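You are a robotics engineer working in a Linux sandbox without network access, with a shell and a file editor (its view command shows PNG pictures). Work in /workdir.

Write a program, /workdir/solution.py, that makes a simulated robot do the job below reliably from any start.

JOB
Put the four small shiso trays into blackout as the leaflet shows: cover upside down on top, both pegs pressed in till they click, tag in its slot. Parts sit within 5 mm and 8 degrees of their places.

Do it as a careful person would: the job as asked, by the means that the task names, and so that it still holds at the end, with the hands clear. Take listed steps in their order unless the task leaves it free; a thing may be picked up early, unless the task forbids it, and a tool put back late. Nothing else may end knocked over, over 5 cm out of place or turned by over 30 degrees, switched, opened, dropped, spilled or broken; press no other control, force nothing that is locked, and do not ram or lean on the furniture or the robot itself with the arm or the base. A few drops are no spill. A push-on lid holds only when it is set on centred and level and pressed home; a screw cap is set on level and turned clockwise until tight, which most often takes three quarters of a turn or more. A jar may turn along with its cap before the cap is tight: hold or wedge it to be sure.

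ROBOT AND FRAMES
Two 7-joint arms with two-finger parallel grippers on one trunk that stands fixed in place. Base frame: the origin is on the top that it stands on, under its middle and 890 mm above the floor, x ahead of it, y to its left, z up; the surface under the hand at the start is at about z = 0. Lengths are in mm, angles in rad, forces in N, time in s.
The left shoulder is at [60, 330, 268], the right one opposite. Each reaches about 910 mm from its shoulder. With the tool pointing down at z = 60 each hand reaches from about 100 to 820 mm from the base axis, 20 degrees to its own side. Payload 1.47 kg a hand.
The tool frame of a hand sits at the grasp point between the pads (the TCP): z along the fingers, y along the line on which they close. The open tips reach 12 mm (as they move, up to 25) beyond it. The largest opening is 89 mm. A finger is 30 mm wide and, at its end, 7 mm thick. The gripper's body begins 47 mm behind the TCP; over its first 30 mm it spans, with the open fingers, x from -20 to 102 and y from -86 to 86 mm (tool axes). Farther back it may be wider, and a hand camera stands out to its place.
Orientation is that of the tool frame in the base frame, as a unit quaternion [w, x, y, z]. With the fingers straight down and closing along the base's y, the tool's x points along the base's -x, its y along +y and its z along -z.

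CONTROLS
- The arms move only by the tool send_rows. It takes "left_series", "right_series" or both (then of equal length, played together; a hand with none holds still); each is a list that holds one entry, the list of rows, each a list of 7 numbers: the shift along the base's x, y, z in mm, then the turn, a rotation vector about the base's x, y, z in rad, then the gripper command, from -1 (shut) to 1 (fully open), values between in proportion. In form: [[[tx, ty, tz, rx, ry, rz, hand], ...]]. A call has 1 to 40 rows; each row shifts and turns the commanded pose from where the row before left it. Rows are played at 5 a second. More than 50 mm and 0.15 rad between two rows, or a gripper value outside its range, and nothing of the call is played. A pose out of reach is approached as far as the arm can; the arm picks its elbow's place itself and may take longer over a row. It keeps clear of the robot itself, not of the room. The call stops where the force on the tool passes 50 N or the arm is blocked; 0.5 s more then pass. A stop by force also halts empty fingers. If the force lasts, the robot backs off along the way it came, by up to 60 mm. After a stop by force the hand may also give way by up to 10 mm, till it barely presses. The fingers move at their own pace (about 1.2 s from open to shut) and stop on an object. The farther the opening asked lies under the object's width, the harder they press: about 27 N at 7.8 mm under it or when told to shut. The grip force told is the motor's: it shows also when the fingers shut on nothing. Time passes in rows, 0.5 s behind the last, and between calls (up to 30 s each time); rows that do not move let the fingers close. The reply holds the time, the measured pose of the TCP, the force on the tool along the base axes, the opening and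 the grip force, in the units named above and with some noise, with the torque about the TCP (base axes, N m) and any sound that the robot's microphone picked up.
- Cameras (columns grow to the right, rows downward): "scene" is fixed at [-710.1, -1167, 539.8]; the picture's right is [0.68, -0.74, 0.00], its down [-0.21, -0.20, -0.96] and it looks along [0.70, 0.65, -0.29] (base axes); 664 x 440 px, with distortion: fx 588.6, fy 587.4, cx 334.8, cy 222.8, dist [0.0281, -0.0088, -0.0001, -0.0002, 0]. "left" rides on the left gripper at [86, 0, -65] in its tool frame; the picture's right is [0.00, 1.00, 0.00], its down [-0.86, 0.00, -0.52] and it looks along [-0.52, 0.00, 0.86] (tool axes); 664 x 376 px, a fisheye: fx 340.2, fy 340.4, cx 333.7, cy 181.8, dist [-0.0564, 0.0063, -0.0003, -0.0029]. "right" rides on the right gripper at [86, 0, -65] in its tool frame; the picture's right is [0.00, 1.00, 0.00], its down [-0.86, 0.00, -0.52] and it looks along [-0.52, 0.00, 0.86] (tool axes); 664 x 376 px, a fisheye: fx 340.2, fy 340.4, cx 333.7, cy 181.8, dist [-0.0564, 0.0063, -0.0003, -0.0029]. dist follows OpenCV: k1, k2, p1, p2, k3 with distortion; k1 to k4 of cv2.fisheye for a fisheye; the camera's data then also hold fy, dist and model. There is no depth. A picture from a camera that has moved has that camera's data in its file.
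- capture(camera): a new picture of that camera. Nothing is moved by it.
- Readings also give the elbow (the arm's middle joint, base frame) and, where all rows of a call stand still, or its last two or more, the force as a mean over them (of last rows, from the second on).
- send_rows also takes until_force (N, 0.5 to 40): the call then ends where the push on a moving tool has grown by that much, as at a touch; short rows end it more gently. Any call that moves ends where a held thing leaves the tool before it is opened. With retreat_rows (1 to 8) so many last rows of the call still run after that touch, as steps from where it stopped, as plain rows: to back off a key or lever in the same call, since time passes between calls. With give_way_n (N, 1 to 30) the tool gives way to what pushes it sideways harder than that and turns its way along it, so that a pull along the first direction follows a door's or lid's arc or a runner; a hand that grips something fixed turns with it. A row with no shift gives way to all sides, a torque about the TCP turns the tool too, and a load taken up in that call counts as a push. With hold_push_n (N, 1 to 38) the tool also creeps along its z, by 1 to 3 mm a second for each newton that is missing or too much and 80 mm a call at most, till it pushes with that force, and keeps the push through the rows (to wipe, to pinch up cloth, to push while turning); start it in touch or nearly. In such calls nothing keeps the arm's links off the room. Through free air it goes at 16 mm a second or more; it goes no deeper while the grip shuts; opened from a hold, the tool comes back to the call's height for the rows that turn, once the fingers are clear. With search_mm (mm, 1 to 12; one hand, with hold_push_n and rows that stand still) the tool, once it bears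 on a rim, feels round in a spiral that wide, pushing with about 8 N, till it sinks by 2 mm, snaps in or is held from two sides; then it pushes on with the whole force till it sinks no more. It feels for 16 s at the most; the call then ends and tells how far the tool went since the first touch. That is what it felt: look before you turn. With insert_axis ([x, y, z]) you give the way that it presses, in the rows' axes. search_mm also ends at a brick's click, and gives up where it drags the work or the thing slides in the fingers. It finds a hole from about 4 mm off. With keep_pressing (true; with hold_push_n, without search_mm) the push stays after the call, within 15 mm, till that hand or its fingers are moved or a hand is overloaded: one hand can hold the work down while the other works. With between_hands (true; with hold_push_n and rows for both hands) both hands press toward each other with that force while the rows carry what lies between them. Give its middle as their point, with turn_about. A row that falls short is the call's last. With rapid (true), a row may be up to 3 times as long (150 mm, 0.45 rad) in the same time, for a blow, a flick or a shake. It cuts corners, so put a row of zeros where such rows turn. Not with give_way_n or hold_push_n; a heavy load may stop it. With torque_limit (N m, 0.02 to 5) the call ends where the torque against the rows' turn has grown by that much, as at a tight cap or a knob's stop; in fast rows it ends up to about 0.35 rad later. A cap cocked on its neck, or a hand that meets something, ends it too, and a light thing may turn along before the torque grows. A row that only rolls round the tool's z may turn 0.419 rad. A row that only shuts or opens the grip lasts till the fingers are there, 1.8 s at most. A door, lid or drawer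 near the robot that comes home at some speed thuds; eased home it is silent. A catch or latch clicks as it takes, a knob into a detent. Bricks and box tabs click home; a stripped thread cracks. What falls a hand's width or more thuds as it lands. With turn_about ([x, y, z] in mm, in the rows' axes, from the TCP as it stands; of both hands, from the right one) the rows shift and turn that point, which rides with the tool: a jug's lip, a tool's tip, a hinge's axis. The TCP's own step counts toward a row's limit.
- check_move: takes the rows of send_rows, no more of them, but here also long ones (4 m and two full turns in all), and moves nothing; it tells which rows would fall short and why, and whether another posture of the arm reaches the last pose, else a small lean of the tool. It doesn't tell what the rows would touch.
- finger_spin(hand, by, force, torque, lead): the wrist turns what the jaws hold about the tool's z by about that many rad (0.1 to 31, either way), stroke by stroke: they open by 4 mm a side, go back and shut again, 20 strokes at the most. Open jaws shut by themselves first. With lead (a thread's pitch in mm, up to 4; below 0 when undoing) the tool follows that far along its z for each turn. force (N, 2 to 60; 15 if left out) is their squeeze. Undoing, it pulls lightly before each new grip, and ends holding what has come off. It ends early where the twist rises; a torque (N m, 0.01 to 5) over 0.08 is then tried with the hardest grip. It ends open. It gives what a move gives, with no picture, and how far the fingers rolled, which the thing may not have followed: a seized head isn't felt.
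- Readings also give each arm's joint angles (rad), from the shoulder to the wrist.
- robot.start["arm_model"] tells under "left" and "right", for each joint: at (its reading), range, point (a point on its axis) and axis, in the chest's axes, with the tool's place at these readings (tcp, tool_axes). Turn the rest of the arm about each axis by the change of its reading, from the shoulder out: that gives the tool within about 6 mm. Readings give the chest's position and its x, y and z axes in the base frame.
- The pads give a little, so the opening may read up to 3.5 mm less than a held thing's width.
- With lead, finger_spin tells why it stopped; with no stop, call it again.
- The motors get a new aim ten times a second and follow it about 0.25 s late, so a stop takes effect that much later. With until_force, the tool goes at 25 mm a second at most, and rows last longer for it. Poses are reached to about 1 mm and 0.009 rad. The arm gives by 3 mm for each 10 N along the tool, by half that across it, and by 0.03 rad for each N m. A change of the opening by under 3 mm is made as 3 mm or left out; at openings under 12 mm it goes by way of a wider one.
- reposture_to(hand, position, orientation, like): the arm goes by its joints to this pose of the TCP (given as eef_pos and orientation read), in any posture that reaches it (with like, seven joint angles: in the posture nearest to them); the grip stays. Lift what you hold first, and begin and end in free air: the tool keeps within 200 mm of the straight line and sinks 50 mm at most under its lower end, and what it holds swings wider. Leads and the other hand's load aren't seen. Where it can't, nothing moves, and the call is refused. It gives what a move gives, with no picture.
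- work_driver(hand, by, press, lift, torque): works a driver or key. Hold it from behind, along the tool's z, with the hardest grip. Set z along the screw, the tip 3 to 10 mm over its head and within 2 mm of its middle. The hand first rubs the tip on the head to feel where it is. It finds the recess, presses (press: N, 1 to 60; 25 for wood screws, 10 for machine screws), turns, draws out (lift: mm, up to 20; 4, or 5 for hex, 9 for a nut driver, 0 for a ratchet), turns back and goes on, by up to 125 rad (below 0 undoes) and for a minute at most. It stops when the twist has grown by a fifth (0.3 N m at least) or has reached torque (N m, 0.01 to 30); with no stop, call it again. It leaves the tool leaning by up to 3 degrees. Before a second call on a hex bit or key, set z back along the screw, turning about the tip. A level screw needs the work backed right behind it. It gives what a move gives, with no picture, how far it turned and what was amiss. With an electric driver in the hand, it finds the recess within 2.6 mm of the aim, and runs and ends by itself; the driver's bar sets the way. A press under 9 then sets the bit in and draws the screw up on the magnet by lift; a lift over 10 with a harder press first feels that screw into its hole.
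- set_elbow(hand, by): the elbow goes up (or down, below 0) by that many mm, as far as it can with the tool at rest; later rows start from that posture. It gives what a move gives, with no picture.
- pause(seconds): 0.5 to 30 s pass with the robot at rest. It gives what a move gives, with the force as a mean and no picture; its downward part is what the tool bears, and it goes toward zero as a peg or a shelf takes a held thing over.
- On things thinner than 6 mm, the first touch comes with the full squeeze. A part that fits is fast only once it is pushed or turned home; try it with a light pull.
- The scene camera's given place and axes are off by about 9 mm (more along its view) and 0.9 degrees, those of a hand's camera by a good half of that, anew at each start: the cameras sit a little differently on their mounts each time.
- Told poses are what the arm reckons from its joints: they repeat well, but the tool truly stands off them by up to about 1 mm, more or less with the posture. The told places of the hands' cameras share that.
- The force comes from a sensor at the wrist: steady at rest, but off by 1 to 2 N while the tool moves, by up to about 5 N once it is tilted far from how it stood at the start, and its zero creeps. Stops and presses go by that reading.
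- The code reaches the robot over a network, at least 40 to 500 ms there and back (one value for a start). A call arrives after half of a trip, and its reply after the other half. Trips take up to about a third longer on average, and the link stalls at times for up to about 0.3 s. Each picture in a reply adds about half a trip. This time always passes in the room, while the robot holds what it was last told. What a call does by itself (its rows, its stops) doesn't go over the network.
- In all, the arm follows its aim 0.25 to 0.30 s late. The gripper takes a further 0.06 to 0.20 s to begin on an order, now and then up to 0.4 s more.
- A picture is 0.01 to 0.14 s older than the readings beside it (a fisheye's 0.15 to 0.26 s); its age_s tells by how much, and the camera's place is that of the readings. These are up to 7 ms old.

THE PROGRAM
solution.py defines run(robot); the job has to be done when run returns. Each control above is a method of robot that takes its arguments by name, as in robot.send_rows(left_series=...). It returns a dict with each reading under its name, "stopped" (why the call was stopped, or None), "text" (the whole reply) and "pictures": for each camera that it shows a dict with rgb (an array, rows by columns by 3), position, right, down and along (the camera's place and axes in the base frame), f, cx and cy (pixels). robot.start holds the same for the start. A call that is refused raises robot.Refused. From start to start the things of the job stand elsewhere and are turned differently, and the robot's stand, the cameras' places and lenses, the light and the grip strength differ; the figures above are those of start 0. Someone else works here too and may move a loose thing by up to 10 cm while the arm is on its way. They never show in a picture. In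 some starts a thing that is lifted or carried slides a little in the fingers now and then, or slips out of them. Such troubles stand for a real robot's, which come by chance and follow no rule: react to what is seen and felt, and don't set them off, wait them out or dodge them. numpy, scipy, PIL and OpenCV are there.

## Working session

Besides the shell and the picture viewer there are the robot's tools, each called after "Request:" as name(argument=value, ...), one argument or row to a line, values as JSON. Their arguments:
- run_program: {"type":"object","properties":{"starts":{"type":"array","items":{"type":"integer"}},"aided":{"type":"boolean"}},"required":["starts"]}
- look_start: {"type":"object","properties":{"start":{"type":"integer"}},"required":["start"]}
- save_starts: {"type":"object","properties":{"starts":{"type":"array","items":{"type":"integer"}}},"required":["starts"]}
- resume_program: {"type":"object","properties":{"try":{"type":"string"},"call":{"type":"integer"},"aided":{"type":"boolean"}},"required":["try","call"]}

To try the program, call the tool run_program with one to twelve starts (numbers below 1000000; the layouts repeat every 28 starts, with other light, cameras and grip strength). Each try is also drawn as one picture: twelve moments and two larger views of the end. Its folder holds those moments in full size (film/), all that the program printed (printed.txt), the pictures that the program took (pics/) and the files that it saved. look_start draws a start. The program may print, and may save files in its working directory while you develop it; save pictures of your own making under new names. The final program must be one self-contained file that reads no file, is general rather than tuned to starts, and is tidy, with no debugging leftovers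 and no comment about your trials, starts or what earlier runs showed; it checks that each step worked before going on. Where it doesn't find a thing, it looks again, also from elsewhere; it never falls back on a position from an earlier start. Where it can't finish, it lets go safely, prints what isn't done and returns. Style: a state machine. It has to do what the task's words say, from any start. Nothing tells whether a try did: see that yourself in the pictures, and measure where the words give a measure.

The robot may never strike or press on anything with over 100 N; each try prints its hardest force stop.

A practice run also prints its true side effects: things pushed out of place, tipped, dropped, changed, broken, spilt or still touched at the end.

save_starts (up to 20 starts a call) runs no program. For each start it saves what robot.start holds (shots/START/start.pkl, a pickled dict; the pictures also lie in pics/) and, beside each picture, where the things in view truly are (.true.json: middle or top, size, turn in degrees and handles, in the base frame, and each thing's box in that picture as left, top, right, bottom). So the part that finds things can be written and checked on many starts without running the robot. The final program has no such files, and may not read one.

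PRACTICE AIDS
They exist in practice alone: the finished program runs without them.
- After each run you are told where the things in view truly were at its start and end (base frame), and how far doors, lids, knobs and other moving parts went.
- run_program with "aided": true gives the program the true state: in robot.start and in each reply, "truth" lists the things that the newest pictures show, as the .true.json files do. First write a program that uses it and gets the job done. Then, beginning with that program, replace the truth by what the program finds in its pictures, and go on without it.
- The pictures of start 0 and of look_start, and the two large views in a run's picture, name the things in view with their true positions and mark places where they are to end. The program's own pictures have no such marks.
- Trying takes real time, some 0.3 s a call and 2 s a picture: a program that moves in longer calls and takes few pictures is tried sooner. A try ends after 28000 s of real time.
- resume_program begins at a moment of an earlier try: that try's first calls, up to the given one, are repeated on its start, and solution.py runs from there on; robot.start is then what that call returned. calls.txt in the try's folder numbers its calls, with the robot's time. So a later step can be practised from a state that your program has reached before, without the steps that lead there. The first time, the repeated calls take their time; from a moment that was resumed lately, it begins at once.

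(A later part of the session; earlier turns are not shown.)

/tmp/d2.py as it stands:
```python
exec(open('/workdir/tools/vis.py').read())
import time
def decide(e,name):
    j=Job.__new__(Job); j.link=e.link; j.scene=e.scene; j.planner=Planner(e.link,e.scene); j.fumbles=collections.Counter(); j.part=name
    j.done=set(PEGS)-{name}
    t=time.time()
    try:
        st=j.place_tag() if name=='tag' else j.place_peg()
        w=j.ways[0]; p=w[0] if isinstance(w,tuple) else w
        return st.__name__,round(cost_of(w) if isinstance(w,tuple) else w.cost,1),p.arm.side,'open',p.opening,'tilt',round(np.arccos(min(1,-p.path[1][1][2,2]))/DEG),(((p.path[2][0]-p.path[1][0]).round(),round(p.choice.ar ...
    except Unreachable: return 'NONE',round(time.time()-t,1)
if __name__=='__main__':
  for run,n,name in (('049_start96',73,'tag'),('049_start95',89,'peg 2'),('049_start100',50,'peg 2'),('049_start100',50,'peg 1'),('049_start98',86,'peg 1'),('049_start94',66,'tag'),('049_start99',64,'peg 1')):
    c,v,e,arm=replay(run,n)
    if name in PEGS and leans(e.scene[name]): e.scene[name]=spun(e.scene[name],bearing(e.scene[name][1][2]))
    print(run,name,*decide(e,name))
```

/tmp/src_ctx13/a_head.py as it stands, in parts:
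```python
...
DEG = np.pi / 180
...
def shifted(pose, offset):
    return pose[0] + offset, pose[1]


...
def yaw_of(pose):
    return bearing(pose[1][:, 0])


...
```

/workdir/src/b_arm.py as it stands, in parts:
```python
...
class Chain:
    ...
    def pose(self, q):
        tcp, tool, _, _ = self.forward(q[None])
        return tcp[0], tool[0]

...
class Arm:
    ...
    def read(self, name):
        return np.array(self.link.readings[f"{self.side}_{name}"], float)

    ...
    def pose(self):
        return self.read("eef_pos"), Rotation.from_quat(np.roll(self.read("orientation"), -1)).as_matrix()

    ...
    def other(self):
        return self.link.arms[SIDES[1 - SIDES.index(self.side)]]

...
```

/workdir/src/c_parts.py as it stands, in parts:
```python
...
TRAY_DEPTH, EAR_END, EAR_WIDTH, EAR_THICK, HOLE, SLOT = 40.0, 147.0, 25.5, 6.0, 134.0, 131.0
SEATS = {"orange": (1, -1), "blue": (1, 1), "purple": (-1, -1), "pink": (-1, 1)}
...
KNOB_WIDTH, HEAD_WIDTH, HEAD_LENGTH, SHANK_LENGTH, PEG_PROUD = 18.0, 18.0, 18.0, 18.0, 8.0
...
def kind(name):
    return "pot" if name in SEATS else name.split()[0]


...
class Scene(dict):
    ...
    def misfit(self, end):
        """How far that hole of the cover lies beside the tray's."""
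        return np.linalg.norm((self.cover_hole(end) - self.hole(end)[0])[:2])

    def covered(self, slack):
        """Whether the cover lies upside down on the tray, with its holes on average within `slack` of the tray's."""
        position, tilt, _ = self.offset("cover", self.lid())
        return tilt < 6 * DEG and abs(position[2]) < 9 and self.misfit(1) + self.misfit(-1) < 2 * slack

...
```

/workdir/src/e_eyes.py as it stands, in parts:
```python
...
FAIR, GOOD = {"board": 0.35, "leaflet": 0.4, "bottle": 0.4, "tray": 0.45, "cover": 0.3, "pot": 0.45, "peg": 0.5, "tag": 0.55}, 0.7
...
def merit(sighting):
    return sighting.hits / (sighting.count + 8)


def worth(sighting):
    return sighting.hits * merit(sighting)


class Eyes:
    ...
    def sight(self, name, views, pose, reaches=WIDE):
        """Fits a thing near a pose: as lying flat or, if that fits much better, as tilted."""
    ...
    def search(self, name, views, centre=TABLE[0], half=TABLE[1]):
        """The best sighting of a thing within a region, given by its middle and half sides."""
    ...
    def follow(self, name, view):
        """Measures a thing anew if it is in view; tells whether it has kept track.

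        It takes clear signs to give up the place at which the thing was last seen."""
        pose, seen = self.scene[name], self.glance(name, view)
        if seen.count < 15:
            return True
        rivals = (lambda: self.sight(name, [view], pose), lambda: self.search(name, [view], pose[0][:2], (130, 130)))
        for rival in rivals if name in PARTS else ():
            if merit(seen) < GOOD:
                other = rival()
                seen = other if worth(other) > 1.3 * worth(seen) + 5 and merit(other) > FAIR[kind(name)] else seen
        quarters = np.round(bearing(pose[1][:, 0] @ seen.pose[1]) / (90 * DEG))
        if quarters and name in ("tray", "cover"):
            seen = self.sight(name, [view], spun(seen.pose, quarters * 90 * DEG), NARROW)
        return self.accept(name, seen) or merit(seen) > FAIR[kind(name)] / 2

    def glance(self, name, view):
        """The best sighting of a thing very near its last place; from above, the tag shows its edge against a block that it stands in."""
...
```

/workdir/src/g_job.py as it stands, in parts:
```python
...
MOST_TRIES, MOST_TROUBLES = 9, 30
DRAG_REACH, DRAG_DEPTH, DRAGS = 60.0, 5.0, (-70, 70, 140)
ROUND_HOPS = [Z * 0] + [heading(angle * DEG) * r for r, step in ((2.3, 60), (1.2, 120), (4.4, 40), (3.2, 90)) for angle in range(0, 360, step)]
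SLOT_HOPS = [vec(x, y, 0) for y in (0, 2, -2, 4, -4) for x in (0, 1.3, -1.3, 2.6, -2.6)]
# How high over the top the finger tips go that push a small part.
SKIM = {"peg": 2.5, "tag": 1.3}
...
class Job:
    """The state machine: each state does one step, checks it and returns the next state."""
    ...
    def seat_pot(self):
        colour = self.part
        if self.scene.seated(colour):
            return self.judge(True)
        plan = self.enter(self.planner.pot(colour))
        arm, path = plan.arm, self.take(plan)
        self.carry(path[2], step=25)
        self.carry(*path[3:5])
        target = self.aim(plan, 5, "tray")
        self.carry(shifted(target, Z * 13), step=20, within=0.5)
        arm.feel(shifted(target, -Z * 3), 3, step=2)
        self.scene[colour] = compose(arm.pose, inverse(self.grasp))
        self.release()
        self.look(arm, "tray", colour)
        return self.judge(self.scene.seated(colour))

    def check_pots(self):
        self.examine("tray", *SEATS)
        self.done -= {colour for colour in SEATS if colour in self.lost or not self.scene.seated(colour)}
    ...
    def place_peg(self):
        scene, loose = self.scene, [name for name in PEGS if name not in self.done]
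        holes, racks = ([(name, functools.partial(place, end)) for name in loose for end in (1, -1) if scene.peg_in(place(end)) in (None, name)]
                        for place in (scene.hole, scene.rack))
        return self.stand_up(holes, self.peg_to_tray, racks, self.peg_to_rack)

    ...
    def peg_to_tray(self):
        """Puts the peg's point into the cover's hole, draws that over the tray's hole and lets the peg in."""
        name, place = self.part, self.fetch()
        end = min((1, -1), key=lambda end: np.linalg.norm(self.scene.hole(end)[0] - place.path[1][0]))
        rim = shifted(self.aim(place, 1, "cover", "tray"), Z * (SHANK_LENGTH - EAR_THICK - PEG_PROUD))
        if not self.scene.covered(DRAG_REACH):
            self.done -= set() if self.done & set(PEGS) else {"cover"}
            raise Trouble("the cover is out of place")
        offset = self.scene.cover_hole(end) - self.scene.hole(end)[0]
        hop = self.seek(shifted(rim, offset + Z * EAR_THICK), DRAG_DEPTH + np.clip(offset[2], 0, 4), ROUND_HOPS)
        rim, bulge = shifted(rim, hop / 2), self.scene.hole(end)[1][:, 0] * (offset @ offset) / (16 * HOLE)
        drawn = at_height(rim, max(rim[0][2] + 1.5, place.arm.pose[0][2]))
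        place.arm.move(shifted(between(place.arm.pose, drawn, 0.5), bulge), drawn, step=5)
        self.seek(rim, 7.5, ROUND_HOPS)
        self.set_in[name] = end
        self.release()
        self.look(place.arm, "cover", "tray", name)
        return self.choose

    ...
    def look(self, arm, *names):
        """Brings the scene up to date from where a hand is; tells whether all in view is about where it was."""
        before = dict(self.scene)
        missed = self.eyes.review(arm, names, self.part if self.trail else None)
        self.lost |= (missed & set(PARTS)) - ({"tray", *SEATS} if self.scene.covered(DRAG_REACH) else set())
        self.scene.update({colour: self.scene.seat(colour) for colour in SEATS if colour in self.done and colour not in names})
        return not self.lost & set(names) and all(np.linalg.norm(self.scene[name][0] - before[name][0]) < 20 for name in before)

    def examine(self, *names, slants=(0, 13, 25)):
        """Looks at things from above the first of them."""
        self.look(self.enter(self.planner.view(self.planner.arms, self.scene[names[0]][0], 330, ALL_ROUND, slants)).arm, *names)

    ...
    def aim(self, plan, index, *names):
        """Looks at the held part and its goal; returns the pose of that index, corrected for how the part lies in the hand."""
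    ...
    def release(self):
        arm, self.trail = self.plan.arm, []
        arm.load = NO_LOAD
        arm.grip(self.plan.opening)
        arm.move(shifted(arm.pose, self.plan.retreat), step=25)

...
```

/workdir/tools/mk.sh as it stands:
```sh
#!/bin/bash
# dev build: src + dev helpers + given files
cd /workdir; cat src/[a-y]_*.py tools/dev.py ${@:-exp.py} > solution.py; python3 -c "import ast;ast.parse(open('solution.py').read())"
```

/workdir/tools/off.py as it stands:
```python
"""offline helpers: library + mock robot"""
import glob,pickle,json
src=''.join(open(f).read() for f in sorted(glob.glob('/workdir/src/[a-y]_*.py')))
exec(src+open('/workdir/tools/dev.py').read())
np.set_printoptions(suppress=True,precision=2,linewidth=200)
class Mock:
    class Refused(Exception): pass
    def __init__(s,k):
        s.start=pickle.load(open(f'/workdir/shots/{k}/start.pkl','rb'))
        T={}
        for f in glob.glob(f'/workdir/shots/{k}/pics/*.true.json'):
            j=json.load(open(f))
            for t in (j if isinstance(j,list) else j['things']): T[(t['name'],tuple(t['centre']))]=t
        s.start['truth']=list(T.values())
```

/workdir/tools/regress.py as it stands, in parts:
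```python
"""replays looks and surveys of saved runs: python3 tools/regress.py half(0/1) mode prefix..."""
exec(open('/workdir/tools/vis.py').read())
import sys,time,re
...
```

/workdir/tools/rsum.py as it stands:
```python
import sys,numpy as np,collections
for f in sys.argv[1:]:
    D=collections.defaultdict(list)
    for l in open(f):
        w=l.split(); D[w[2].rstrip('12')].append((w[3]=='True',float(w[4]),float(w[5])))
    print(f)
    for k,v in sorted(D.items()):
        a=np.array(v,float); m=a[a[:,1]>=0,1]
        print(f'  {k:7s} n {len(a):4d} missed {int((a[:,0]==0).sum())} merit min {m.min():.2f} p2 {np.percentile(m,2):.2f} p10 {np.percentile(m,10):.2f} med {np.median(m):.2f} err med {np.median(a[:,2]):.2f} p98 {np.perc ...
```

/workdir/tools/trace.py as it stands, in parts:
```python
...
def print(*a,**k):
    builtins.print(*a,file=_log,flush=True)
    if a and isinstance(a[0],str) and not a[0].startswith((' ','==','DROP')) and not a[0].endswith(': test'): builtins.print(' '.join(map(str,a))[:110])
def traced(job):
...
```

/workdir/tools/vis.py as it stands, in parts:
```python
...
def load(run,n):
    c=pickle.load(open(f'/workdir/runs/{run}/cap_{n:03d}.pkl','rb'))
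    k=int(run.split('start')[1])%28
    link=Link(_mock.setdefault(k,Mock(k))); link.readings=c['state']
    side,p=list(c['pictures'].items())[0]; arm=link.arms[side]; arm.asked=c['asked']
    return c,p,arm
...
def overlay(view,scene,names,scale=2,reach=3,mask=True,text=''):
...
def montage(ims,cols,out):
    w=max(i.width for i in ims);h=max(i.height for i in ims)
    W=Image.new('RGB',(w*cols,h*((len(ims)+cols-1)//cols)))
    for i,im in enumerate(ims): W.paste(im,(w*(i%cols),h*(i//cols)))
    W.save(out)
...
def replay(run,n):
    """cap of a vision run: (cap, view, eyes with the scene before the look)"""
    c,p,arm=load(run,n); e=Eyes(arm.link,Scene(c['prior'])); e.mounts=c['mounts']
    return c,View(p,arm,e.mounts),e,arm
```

View /workdir/view/a.png

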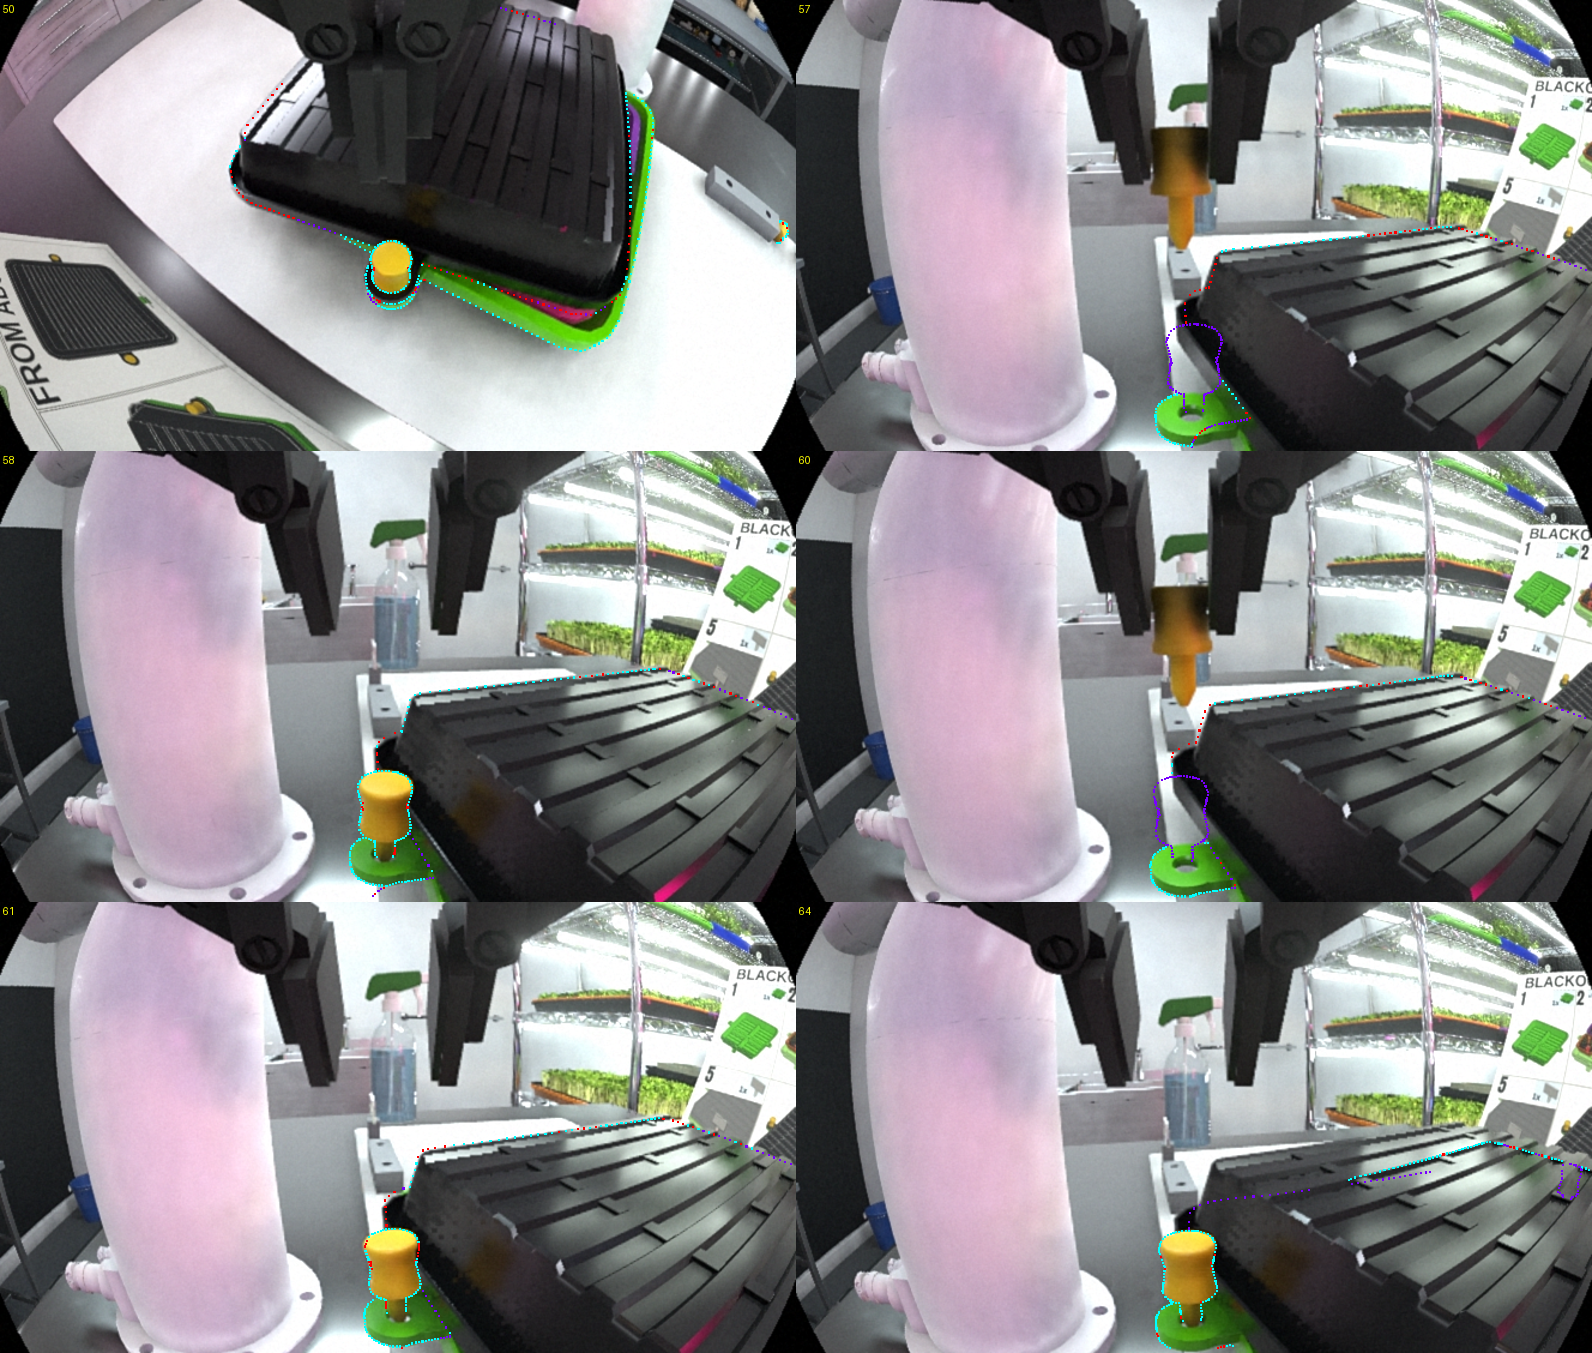

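View /workdir/view/b.png

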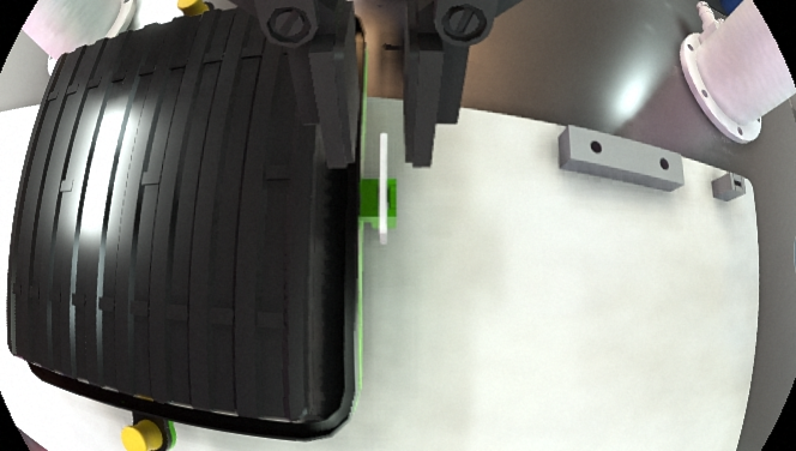

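```bash
cd /workdir; cat > /tmp/v2.py <<'E'
exec(open('/workdir/tools/vis.py').read())
for n in (42,43,44,48,49,50,57,58,60,61,63,64):
    c,v,e,a=replay('058_start129',n); p=e.scene['cover']
    g=e.glance('cover',v); s=e.sight('cover',[v],p); f=e.search('cover',[v],p[0][:2],(130,130))
    print(n,*[f'| {k} {x.hits:.0f}/{x.count} m{merit(x):.2f} {x.pose[0].round(1)} {yaw_of(x.pose)/DEG:.1f}' for k,x in (('g',g),('s',s),('f',f))])
E
python3 /tmp/v2.py; grep -h "see.*cover" runs/058_*/log.txt runs/050_*/log.txt | awk '{if ($NF>4) print}' | head -50
```

```text
42 | g 69/238 m0.28 [290.2 249.6  62.2] -76.9 | s 217/235 m0.89 [287.4 253.2  50.6] -75.5 | f 217/235 m0.89 [287.4 253.2  50.6] -75.5
43 | g 143/206 m0.67 [286.9 253.4  50.6] -75.4 | s 152/212 m0.69 [285.8 257.9  49.7] -75.5 | f 154/213 m0.70 [285.8 257.8  49.7] 104.5
44 | g 200/222 m0.87 [287.2 254.   50.6] -75.4 | s 202/224 m0.87 [287.1 254.   50.5] -75.4 | f 202/224 m0.87 [287.1 254.   50.5] -75.4
48 | g 116/185 m0.60 [288.  253.9  50.6] -75.8 | s 115/185 m0.60 [288.6 254.2  50.9] -75.6 | f 115/185 m0.60 [288.6 254.2  50.9] -75.6
49 | g 48/188 m0.24 [288.6 251.4  50.6] -74.3 | s 83/163 m0.49 [288.6 245.9  48.3] -79.6 | f 88/172 m0.49 [288.4 245.5  48. ] -79.5
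50 | g 74/164 m0.43 [287.9 247.3  48.3] -80.3 | s 74/163 m0.43 [284.1 247.6  50.3] -81.0 | f 74/163 m0.43 [284.1 247.6  50.3] -81.0
57 | g 34/108 m0.29 [290.9 249.9  48.3] -79.3 | s 49/118 m0.39 [284.8 238.8  48.5] -83.1 | f 67/111 m0.57 [294.1 263.6  51.1] 9.3
58 | g 43/116 m0.35 [296.3 259.2  48. ] -80.8 | s 58/108 m0.50 [290.9 250.7  49.4] -81.5 | f 58/108 m0.50 [290.9 250.7  49.4] -81.5
60 | g 60/118 m0.48 [289.5 251.3  49.4] -81.1 | s 59/101 m0.55 [291.8 249.   44.9] -78.1 | f 59/101 m0.55 [291.8 249.   44.9] -78.1
61 | g 50/101 m0.46 [290.3 250.9  49.4] -81.9 | s 48/97 m0.46 [292.4 255.4  48. ] -80.5 | f 52/100 m0.48 [298.6 258.5  48. ] 10.2
63 | g 58/116 m0.47 [289.1 251.4  49.4] -81.2 | s 61/102 m0.55 [292.1 249.1  44.8] -77.6 | f 61/102 m0.55 [292.2 249.1  44.8] -167.4
64 | g 49/98 m0.47 [290.3 251.1  49.4] -81.2 | s 59/98 m0.56 [296.9 266.1  44. ] -77.1 | f 53/65 m0.73 [409.1 316.   11.3] 3.7
   see 30  cover [294.4, -100.7, 48.0] yaw 101 tilt 180 moved 9.6
   see 35  cover [293.8, -109.7, 48.0] yaw 105 tilt 179 moved 8.6
   see 36  cover [262.8, 61.5, 48.0] yaw -72 tilt 180 moved 10.5
   see 47  cover [261.8, 56.0, 48.0] yaw -76 tilt 180 moved 9.0
   see 34  cover [342.1, -213.9, 48.0] yaw -175 tilt 180 moved 10.2
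   see 41  cover [334.2, -215.8, 46.2] yaw -179 tilt 179 moved 9.4
   see 30  cover [349.5, -179.2, 48.0] yaw -176 tilt 180 moved 10.1
   see 35  cover [339.0, -180.1, 48.0] yaw 180 tilt 180 moved 11.0
   see 35  cover [353.2, -180.0, 48.0] yaw -175 tilt 180 moved 13.1
   see 48  cover [341.2, -178.1, 48.0] yaw 180 tilt 180 moved 12.9
   see 32  cover [331.7, -180.5, 48.0] yaw 175 tilt 180 moved 10.2
   see 37  cover [342.2, -178.4, 48.0] yaw 180 tilt 180 moved 10.6
   see 30  cover [247.5, -123.8, 48.0] yaw -82 tilt 180 moved 11.0
   see 41  cover [246.1, -129.5, 48.0] yaw -85 tilt 180 moved 7.3
   see 32  cover [291.8, -189.0, 48.0] yaw -85 tilt 180 moved 10.8
   see 43  cover [289.7, -179.0, 48.7] yaw -81 tilt 179 moved 10.6
   see 32  cover [346.4, -129.4, 48.0] yaw -177 tilt 180 moved 8.0
   see 37  cover [339.6, -128.4, 48.0] yaw -180 tilt 180 moved 7.0
   see 34  cover [341.2, -173.2, 48.0] yaw -178 tilt 180 moved 6.2
   see 39  cover [335.6, -173.2, 48.0] yaw 180 tilt 180 moved 5.4
   see 42  cover [337.1, -174.3, 53.1] yaw 179 tilt 179 moved 5.4
   see 44  cover [335.4, -173.6, 48.0] yaw 180 tilt 180 moved 5.3
   see 33  cover [288.4, -137.1, 48.0] yaw -172 tilt 180 moved 9.5
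   see 38  cover [297.9, -139.7, 47.8] yaw -169 tilt 180 moved 8.3
   see 42  cover [287.4, 253.2, 50.6] yaw -76 tilt 179 moved 14.8
   see 49  cover [288.6, 245.9, 48.3] yaw -80 tilt 180 moved 8.2
   see 57  cover [295.7, 260.6, 48.0] yaw -80 tilt 180 moved 15.4
   see 58  cover [290.9, 250.7, 49.4] yaw -81 tilt 180 moved 11.1
   see 64  cover [408.4, 316.1, 11.3] yaw -87 tilt 176 moved 141.0grep: runs/050_*/log.txt: No such file or directory
```

```bash
cd /workdir; cp -r src /tmp/src_ctx15a; python3 - <<'E'
def sub(p,a,b):
    s=open(p).read(); assert s.count(a)==1,(a,s.count(a)); open(p,'w').write(s.replace(a,b))
sub('src/e_eyes.py','''                other = rival()
                seen = other if worth(other) > 1.3 * worth(seen) + 5 and merit(other) > FAIR[kind(name)] else seen
''','''                other = rival()
                if worth(other) > 1.3 * worth(seen) + 5 and merit(other) > FAIR[kind(name)]:
                    leap = name in ("tray", "cover") and np.linalg.norm(other.pose[0] - pose[0]) > 25
                    seen = seen if leap and other.hits < 100 else other
''')
g='src/g_job.py'
sub(g,'''DRAG_REACH, DRAG_DEPTH, DRAGS = 60.0, 5.0, (-70, 70, 140)
''','''DRAG_REACH, DRAG_DEPTH, DRAGS = 60.0, 5.0, (-70, 70, 140)
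# An ear of the cover that lies further than this off the tray's may be out of view of the hand that brings the peg.
ASKEW = 15.0
''')
sub(g,'''        holes, racks = (''','''        if max(scene.misfit(1), scene.misfit(-1)) > ASKEW:
            self.examine("cover")
        holes, racks = (''')
sub(g,'''        rim = shifted(self.aim(place, 1, "cover", "tray"), Z * (SHANK_LENGTH - EAR_THICK - PEG_PROUD))
''','''        askew = self.scene.misfit(end) > ASKEW
        rim = shifted(self.aim(place, 1, *["cover"] * (not askew), "tray"), Z * (SHANK_LENGTH - EAR_THICK - PEG_PROUD))
''')
sub(g,'''        self.release()
        self.look(place.arm, "cover", "tray", name)
        return self.choose
''','''        self.release()
        self.look(place.arm, "cover", "tray", name)
        if askew:
            self.examine("cover")
        return self.choose
''')
sub(g,'''({"tray", *SEATS} if self.scene.covered(DRAG_REACH) else set())''','''({"tray", *SEATS} if "cover" in self.done or self.scene.covered(DRAG_REACH) else set())''')
E
tools/mk.sh tools/trace.py tools/trace_eyes.py; grep -n "" runs/058_start129/calls.txt | sed -n '1,3p'; awk '$0 ~ /70[0-9]\.|71[0-2]\./' runs/058_start129/calls.txt | head -20; grep -E "seat_pot|find_again|found" runs/058_start119/log.txt | head -30
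```

```text
1:1 1.6 s send_rows
2:2 3.8 s reposture_to
3:3 6.3 s reposture_to
375 701.4 s reposture_to
376 704.2 s reposture_to
377 706.6 s reposture_to
378 709.0 s reposture_to
379 710.3 s pause
380 710.6 s capture
972 1700.5 s reposture_to
973 1702.4 s reposture_to
974 1704.2 s reposture_to
975 1706.0 s reposture_to
976 1707.5 s send_rows
977 1708.8 s pause
978 1709.1 s capture
979 1710.4 s reposture_to
980 1711.9 s reposture_to
1615 2701.2 s reposture_to
1616 2703.5 s reposture_to
1617 2704.9 s send_rows
1618 2706.2 s pause
1619 2706.5 s capture
   found 9 True 0.84 1221 tray [263.0, 56.4, 48.0] yaw 104 tilt 0
   found 9 True 0.65 882 cover [284.8, -301.6, 48.0] yaw 172 tilt 0
   found 9 True 0.67 1002 board [313.2, 94.7, 8.0] yaw -1 tilt 0
   found 9 True 0.89 457 orange [417.2, 347.8, 8.0] yaw 89 tilt 0
   found 9 True 0.8 377 blue [473.7, 543.5, 8.0] yaw 60 tilt 0
   found 9 True 0.88 487 purple [289.9, 516.7, 8.0] yaw 81 tilt 0
   found 9 True 0.91 550 pink [279.2, 351.0, 8.0] yaw -0 tilt 0
   found 9 True 0.56 705 leaflet [501.3, 100.4, 0.0] yaw 0 tilt 0
   found 9 True 0.69 206 bottle [239.5, 663.6, -0.0] yaw 169 tilt 0
   found 15 True 0.83 226 peg 1 [192.2, 253.1, 17.0] yaw 40 tilt 90
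   found 15 True 0.82 122 peg 2 [182.2, 413.2, 29.0] yaw 4 tilt 0
== seat_pot orange 160.8
== seat_pot blue 213.0
== seat_pot purple 248.4
== seat_pot pink 283.7
seat_pot: stopped in row 5 (left hand): the held thing left the tool; the commanded pose is now the measured one
== find_again pink 310.3
   found 26 True 0.89 206 pink [275.7, 353.1, 8.0] yaw 5 tilt 0
== seat_pot pink 323.9
seat_pot: stopped in row 5 (left hand): the held thing left the tool; the commanded pose is now the measured one
== find_again pink 354.5
   found 28 True 0.94 223 pink [274.9, 352.6, 7.9] yaw 2 tilt 0
== seat_pot pink 364.1
seat_pot: stopped in row 5 (left hand): the held thing left the tool; the commanded pose is now the measured one
== find_again pink 393.8
   found 30 True 0.9 194 pink [260.3, 247.5, 6.4] yaw 3 tilt 2
== seat_pot pink 407.3
      REFUSED reposture_to left [ 0.39 -0.69 -0.64  2.7   2.   -0.46  1.24] [ 0.37 -0.78 -0.29  2.78  1.43  0.06  1.05] it found no way there; nothing moved
```

```bash
cd /workdir; cat > /tmp/exp_r.py <<'E'

def run(robot):
    job=traced(Job(robot)); c=pickle.load(open('/workdir/runs/058_start129/cap_045.pkl','rb'))
    job.scene.clear(); job.scene.update(c['prior']); job.eyes.mounts.update(c['mounts']); job.done|={'survey','pots','cover',*SEATS}
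    for arm in job.planner.arms: arm.asked=arm.opening
    job.raise_hands=job.choose; job.run()
E
tools/mk.sh tools/trace.py tools/trace_eyes.py /tmp/exp_r.py
```

```text
(no output)
```

Request:
resume_program(
  try="058_start129",
  call=380,
  aided=true,
)

```text
start 129: the program ran to its end; ended at 2614 s after 1104 calls; force stops 0; side effects: dark peg on the floor; picture: runs/059_start129/film.png
truly, at the start (base frame, mm): square watering tray middle [286.0, 259.0, 28.0], turned 1.0 degrees; small shiso tray middle [282.0, 624.0, 40.0], turned -92.0 degrees; small shiso tray middle [416.0, 480.0, 40.0], turned -1.0 degrees; small shiso tray middle [278.0, 484.0, 40.0], turned 90.0 degrees; small shiso tray middle [440.0, 721.0, 36.0], turned 10.0 degrees; square cover tray middle [244.0, -68.0, 28.0], turned -6.0 degrees; crop tag middle [184.0, 631.0, 37.0], turned -91.0 degrees; rim peg middle [172.0, 584.0, 17.0], turned -125.0 degrees; rim peg middle [118.0, 475.0, 9.0], turned -114.0 degrees; misting bottle trigger middle [269.0, 758.0, 184.0], turned to -0.0 degrees (shut 0.0, open 20.0); misting bottle middle [239.0, 763.0, 114.0], turned 170.0 degrees; blackout leaflet middle [597.0, 260.0, 133.0], turned -89.0 degrees; tray work board middle [312.0, 228.0, 17.0], turned -91.0 degrees
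truly, at the end (base frame, mm): square watering tray middle [285.0, 257.0, 28.0], turned 2.0 degrees; small shiso tray middle [231.0, 318.0, 46.0], turned -87.0 degrees; small shiso tray middle [338.0, 321.0, 46.0], turned 92.0 degrees; square cover tray middle [287.0, 243.0, 71.0], turned -169.0 degrees; crop tag middle [173.0, 617.0, 49.0], turned -90.0 degrees; rim peg middle [419.0, 269.0, 56.0], turned -142.0 degrees; misting bottle middle [239.0, 763.0, 114.0], turned 170.0 degrees; tray work board middle [306.0, 226.0, 17.0], turned -91.0 degrees
truly, parts that move: misting bottle trigger turns from 0 (shut) to 20 (open) degrees: -0 at the start, -0 to -0 on the way, -0 at the end
shift_part: stopped in row 7 (left hand): the held thing left the tool; the commanded pose is now the measured
Not done: peg 2, tag
```

```bash
cd /workdir; grep -vE "GLIDE" runs/059_start129/log.txt | cut -c1-190 | awk '/== place_peg peg 2/{f=1} f' | head -24; grep -E "found|== " runs/059_start129/log.txt | tail -24; grep -vE "GLIDE" runs/059_start129/log.txt | cut -c1-190 | head -36 | grep -E "see|=="
```

```text
== place_peg peg 2 914.1
   plan left 0.3 tilt 25 args [3.93, 0.0]
   see 10  cover [288.2, 245.8, 52.5] yaw -79 tilt 180 ERR [-1.8, 0.6, 0.5] ttilt 178 moved 1.5
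== shift_part peg 2 928.1
   plan left 2.0 tilt 25 args [[22.15, -0.59, 4.65], 0.0]
   see 11  peg 2 [171.5, 584.5, 17.0] yaw -34 tilt 90 ERR [0.5, 0.5, 0.0] ttilt 90 moved 1.0
      send_rows left 6 964.3 [175.5, 581.4, 63.6] F [0.0, -0.4, -0.1] w 37.4 []
      send_rows left 5 969.3 [175.4, 583.0, 39.5] F [0.0, -0.1, 0.0] w 37.4 []
      send_rows left  971.3 [177.3, 583.4, 39.5] F [5.2, 0.3, 0.0] w 25.2 []
      send_rows left  973.3 [173.3, 582.0, 104.9] F [-0.2, -0.1, 0.4] w 0.0 ['stopped in row 7 (left hand): the held thing left the tool; the commanded pose is now the measured one']
shift_part: stopped in row 7 (left hand): the held thing left the tool; the commanded pose is now the measured one
== recover peg 2 973.3
      send_rows left  977.2 [173.0, 581.8, 169.6] F [-0.2, -0.1, -0.1] w 38.1 ['heard: thud, thud, thud']
== find_again peg 2 977.2
   plan left 0.4 tilt 25 args [3.14, 0.0]
   plan left 0.4 tilt 20 args [0.44, 0.79]
   plan left 0.2 tilt 20 args [2.6, 0.79]
   plan left 0.3 tilt 20 args [5.81, 0.79]
   plan left 0.3 tilt 20 args [8.33, 0.79]
   plan left 1.3 tilt 10 args [10.14, 0.26]
   plan left 1.2 tilt 15 args [4.71, 0.17]
   plan left 0.1 tilt 25 args [4.71, 0.0]
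   plan left 0.7 tilt 25 args [2.44, 0.0]
   plan left 0.6 tilt 25 args [4.71, 0.0]
== seek peg 1 829.5 [428.34 305.62  94.63]
== seek peg 1 841.3 [430.69 289.67  85.67]
== press_peg peg 1 875.6
== place_peg peg 2 914.1
== shift_part peg 2 928.1
== recover peg 2 973.3
== find_again peg 2 977.2
   found 27 False 0.05 178 peg 2
== find_again peg 2 1143.5
   found 43 False 0.13 70 peg 2
== find_again peg 2 1320.0
   found 59 False 0.08 67 peg 2
== find_again peg 2 1491.8
   found 75 False 0.1 20 peg 2
== find_again peg 2 1689.7
   found 91 False 0.05 85 peg 2
== find_again peg 2 1862.7
   found 107 False 0.05 131 peg 2
== find_again peg 2 2050.1
   found 123 False 0.07 67 peg 2
== find_again peg 2 2224.1
   found 139 False 0.09 54 peg 2
== find_again peg 2 2401.5
   found 155 False 0.05 220 peg 2
== place_peg peg 1 710.6
   see 1  cover [287.1, 254.1, 50.6] yaw -75 tilt 179 ERR [0.2, 0.7, -0.4] ttilt 179 moved 0.1
== shift_part peg 1 717.5
   see 2  peg 1 [116.5, 475.6, 9.0] yaw 165 tilt 90 ERR [-1.5, 0.6, 0.0] ttilt 90 moved 1.1
   see 3  peg 1 [254.6, -70.2, 17.0] yaw 169 tilt 90 ERR [0.6, 0.8, 0.0] ttilt 90 moved 0.3
== place_peg peg 1 780.2
   see 4  cover [287.4, 253.9, 50.6] yaw -75 tilt 179 ERR [0.4, 0.5, -0.4] ttilt 179 moved 0.3
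== peg_to_tray peg 1 791.9
   see 5  peg 1 [253.5, -70.2, 17.0] yaw 177 tilt 90 ERR [-0.5, 0.8, 0.0] ttilt 90 moved 1.1
   see 6  tray [285.5, 268.3, 48.0] yaw -89 tilt 0 ERR [-0.3, 0.3, -0.0] ttilt 0 moved 0.4
   see 6  peg 1 [418.8, 271.7, 127.2] yaw 61 tilt 2 ERR [-1.2, 0.7, -0.8] ttilt 2 moved 1.0
== seek peg 1 829.5 [428.34 305.62  94.63]
== seek peg 1 841.3 [430.69 289.67  85.67]
   see 7  tray [285.9, 267.7, 48.0] yaw -89 tilt 0 ERR [-1.0, -0.3, -0.0] ttilt 0 moved 0.7
   see 7  cover [288.7, 247.6, 51.0] yaw -80 tilt 179 ERR [-0.7, 2.6, 1.0] ttilt 179 moved 6.5
   see 7  peg 1 [421.3, 271.2, 60.5] yaw 61 tilt 0 ERR [0.3, 1.2, -1.5] ttilt 2 moved 0.8
   see 8  cover [287.7, 245.5, 51.0] yaw -79 tilt 179 ERR [-1.7, 0.5, 1.0] ttilt 179 moved 2.3
== press_peg peg 1 875.6
```

```bash
cd /workdir; cat > /tmp/v3.py <<'E'
exec(open('/workdir/tools/vis.py').read())
last={}
for n in range(9,60):
    c=pickle.load(open(f'/workdir/runs/059_start129/cap_{n:03d}.pkl','rb'))
    for t in c['truth']:
        if any(k in t['name'] for k in ('tag','board','peg')):
            key=t['name']+str(t['centre'][0]>400 and 'peg' in t['name'])
            if last.get(key)!=t['centre']: print(n,t['name'],t['centre'],t['yaw'],t['tilt']); last[key]=t['centre']
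ims=[]
for r,n in (('059_start129',11),('059_start129',12),('058_start129',51),('059_start129',13)):
    c,v,e,a=replay(r,n); ims.append(overlay(v,e.scene,[],scale=1.2,mask=False,text=f'{r} {n}'))
montage(ims,2,'/workdir/view/a.png')
E
python3 /tmp/v3.py
```

```text
9 crop tag [184.0, 631.0, 37.0] -91.0 0
9 rim peg [171.0, 584.0, 17.0] -125.0 90
9 rim peg [421.0, 270.0, 54.0] -143.0 1
9 tray work board [312.0, 228.0, 17.0] -91.0 0
12 crop tag [173.0, 617.0, 49.0] -90.0 37
12 rim peg [-423.0, 657.0, -881.0] -21.0 90
12 rim peg [419.0, 269.0, 56.0] -142.0 1
12 tray work board [306.0, 226.0, 17.0] -91.0 0
```

View /workdir/view/a.png

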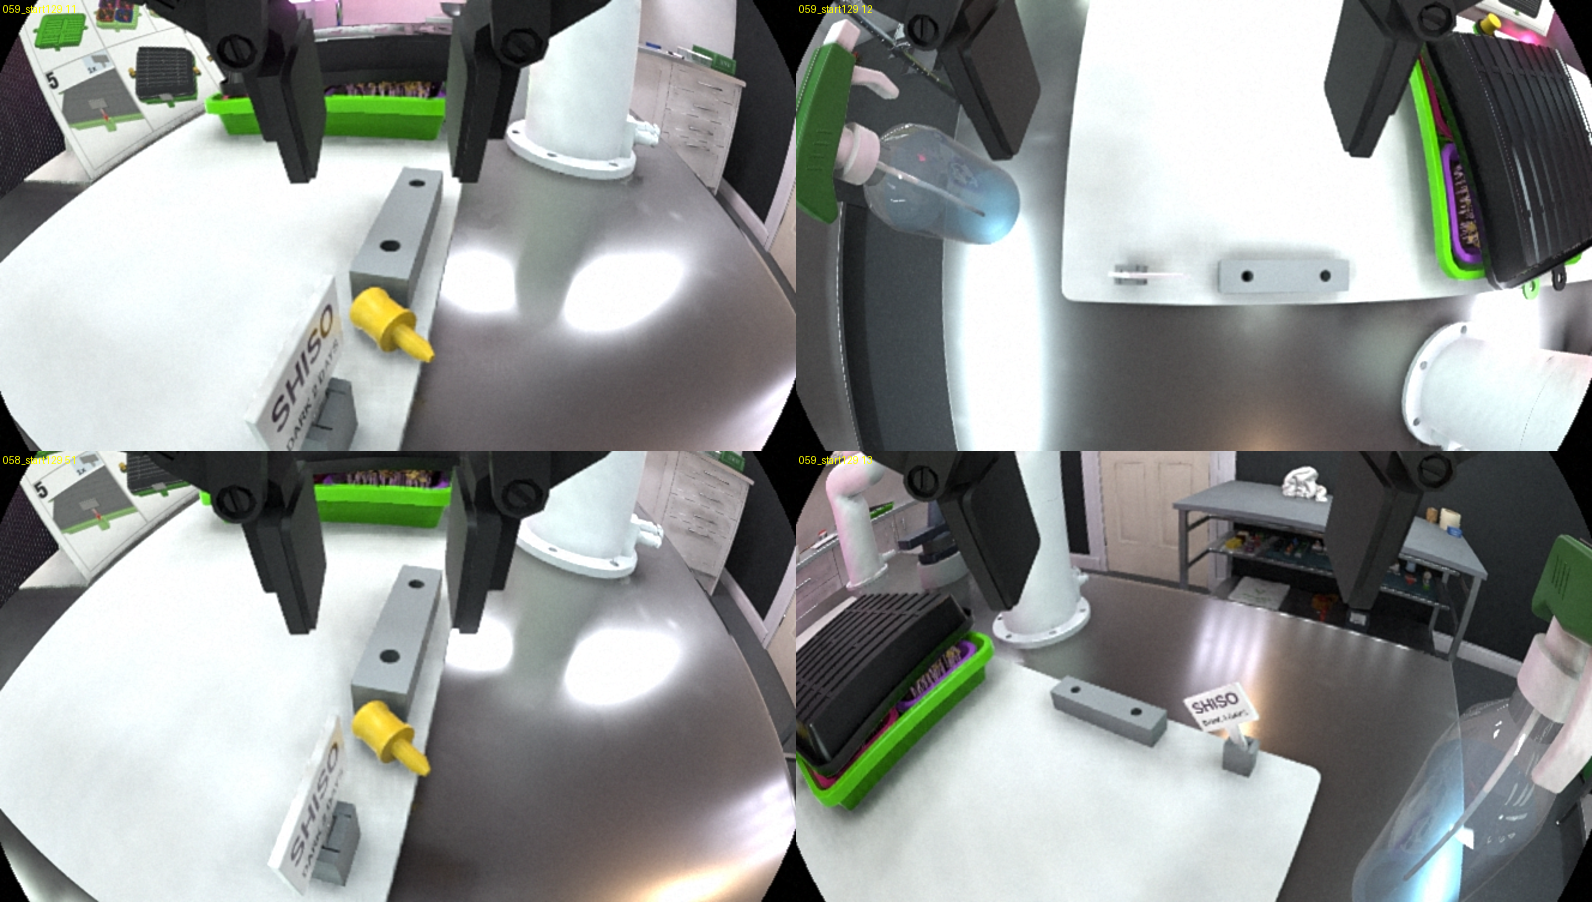

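```bash
cd /workdir; cat /tmp/d4.py; echo ----; cat /tmp/d3.py; echo ----; cat tools/off.py; cat tools/reg.sh
```

```text
exec(open('/tmp/d2.py').read().split("if __name__")[0])
import sys
run,n,name=sys.argv[1],int(sys.argv[2]),sys.argv[3]
c,v,e,arm=replay(run,n); s=e.scene
if name in PEGS and leans(s[name]): s[name]=spun(s[name],bearing(s[name][1][2]))
pose=s[name]
print(pose[0].round(),pose[1].round(2),'board',compose(inverse(s['board']),pose)[0].round(),'tray',compose(inverse(s['tray']),pose)[0].round())
P=Planner(e.link,s); t=time.time()
pk=P.pinches(name); print('pinches',len(pk),[round(p[0].cost,1) for p in pk],time.time()-t)
print(*decide(e,name))
----
exec(open('/tmp/d2.py').read().split("if __name__")[0])
import sys
# coverage: random poses in scenes in which the cover is on
kind_=sys.argv[1]; rng=np.random.default_rng(int(sys.argv[2])); N=int(sys.argv[3])
runs=sorted(glob.glob('/workdir/runs/044_start*')+glob.glob('/workdir/runs/049_start*'))
def body(name,pose):
    if name=='tag': return np.array([[*(pose[0]+pose[1]@c),1] for c in TAG_CORNERS])
    return placed(np.array([(0,0,9,8.9),(0,0,3,6),(0,0,15,6),(0,0,-14,4.)]),pose)
res=collections.Counter()
for it in range(N):
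    run=os.path.basename(runs[rng.integers(len(runs))]); n=len(glob.glob(f'/workdir/runs/{run}/cap_*'))
    c,v,e,arm=replay(run,n); s=e.scene
    if not s.covered(10): continue
    name='tag' if kind_=='tag' else 'peg 1'
    s['peg 2']=s.hole(1); s['peg 1']=s.hole(-1); s['tag']=s.holder()
    a,b=(s.holder(),s.slot()) if name=='tag' else (s.rack(-1),s.hole(-1))
    while True:
        p=a[0]+(b[0]-a[0])*rng.uniform(0,1)+rng.normal(0,1,3)*(45 if name=='tag' else 70); u=rng.uniform()
        ax=turn(Z*rng.uniform(0,6.3))@(LYING if u<0.8 else turn(X*90*DEG) if name=='tag' else TURNED_OVER[1])
        pose=s.resting(name,(p,ax)); others=[b_ for b_ in s.obstacles(name)+ROBOT_STAND+[Box((60,y,100),(120,120,300),55) for y in (330,-330)] if not(name=='tag' and b_.size[2]==8)]
        # slide on till it touches something
        if room_for(body(name,pose),others)<-0.3: continue
        d=heading(rng.uniform(0,6.3))*2
        for k in range(int(rng.uniform(0,30))):
            q=s.resting(name,shifted(pose,d))
            if room_for(body(name,q),others)<-0.3 or abs(q[0][2]-pose[0][2])>1: break
            pose=q
        break
    s[name]=pose; r=decide(e,name); res[r[0]]+=1
    print(run,'lies' if lies(pose) else 'odd',pose[0].round(),'board',compose(inverse(s['board']),pose)[0].round(),'tray',compose(inverse(s['tray']),pose)[0].round(),round(bearing(pose[1][:,2])/DEG),'room',round(room_for(body(name,pose),[b_ for b_ in others if b_.size[2]!=8])),*r,flush=True)
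print(res)
----
"""offline helpers: library + mock robot"""
import glob,pickle,json
src=''.join(open(f).read() for f in sorted(glob.glob('/workdir/src/[a-y]_*.py')))
exec(src+open('/workdir/tools/dev.py').read())
np.set_printoptions(suppress=True,precision=2,linewidth=200)
class Mock:
    class Refused(Exception): pass
    def __init__(s,k):
        s.start=pickle.load(open(f'/workdir/shots/{k}/start.pkl','rb'))
        T={}
        for f in glob.glob(f'/workdir/shots/{k}/pics/*.true.json'):
            j=json.load(open(f))
            for t in (j if isinstance(j,list) else j['things']): T[(t['name'],tuple(t['centre']))]=t
        s.start['truth']=list(T.values())
#!/bin/bash
# tools/reg.sh out mode prefixes
o=$1; shift; cd /workdir; python3 tools/regress.py 0 "$@" > /tmp/r0 & python3 tools/regress.py 1 "$@" > /tmp/r1; wait; cat /tmp/r0 /tmp/r1 > /tmp/$o.txt; python3 tools/rsum.py /tmp/$o.txt
```

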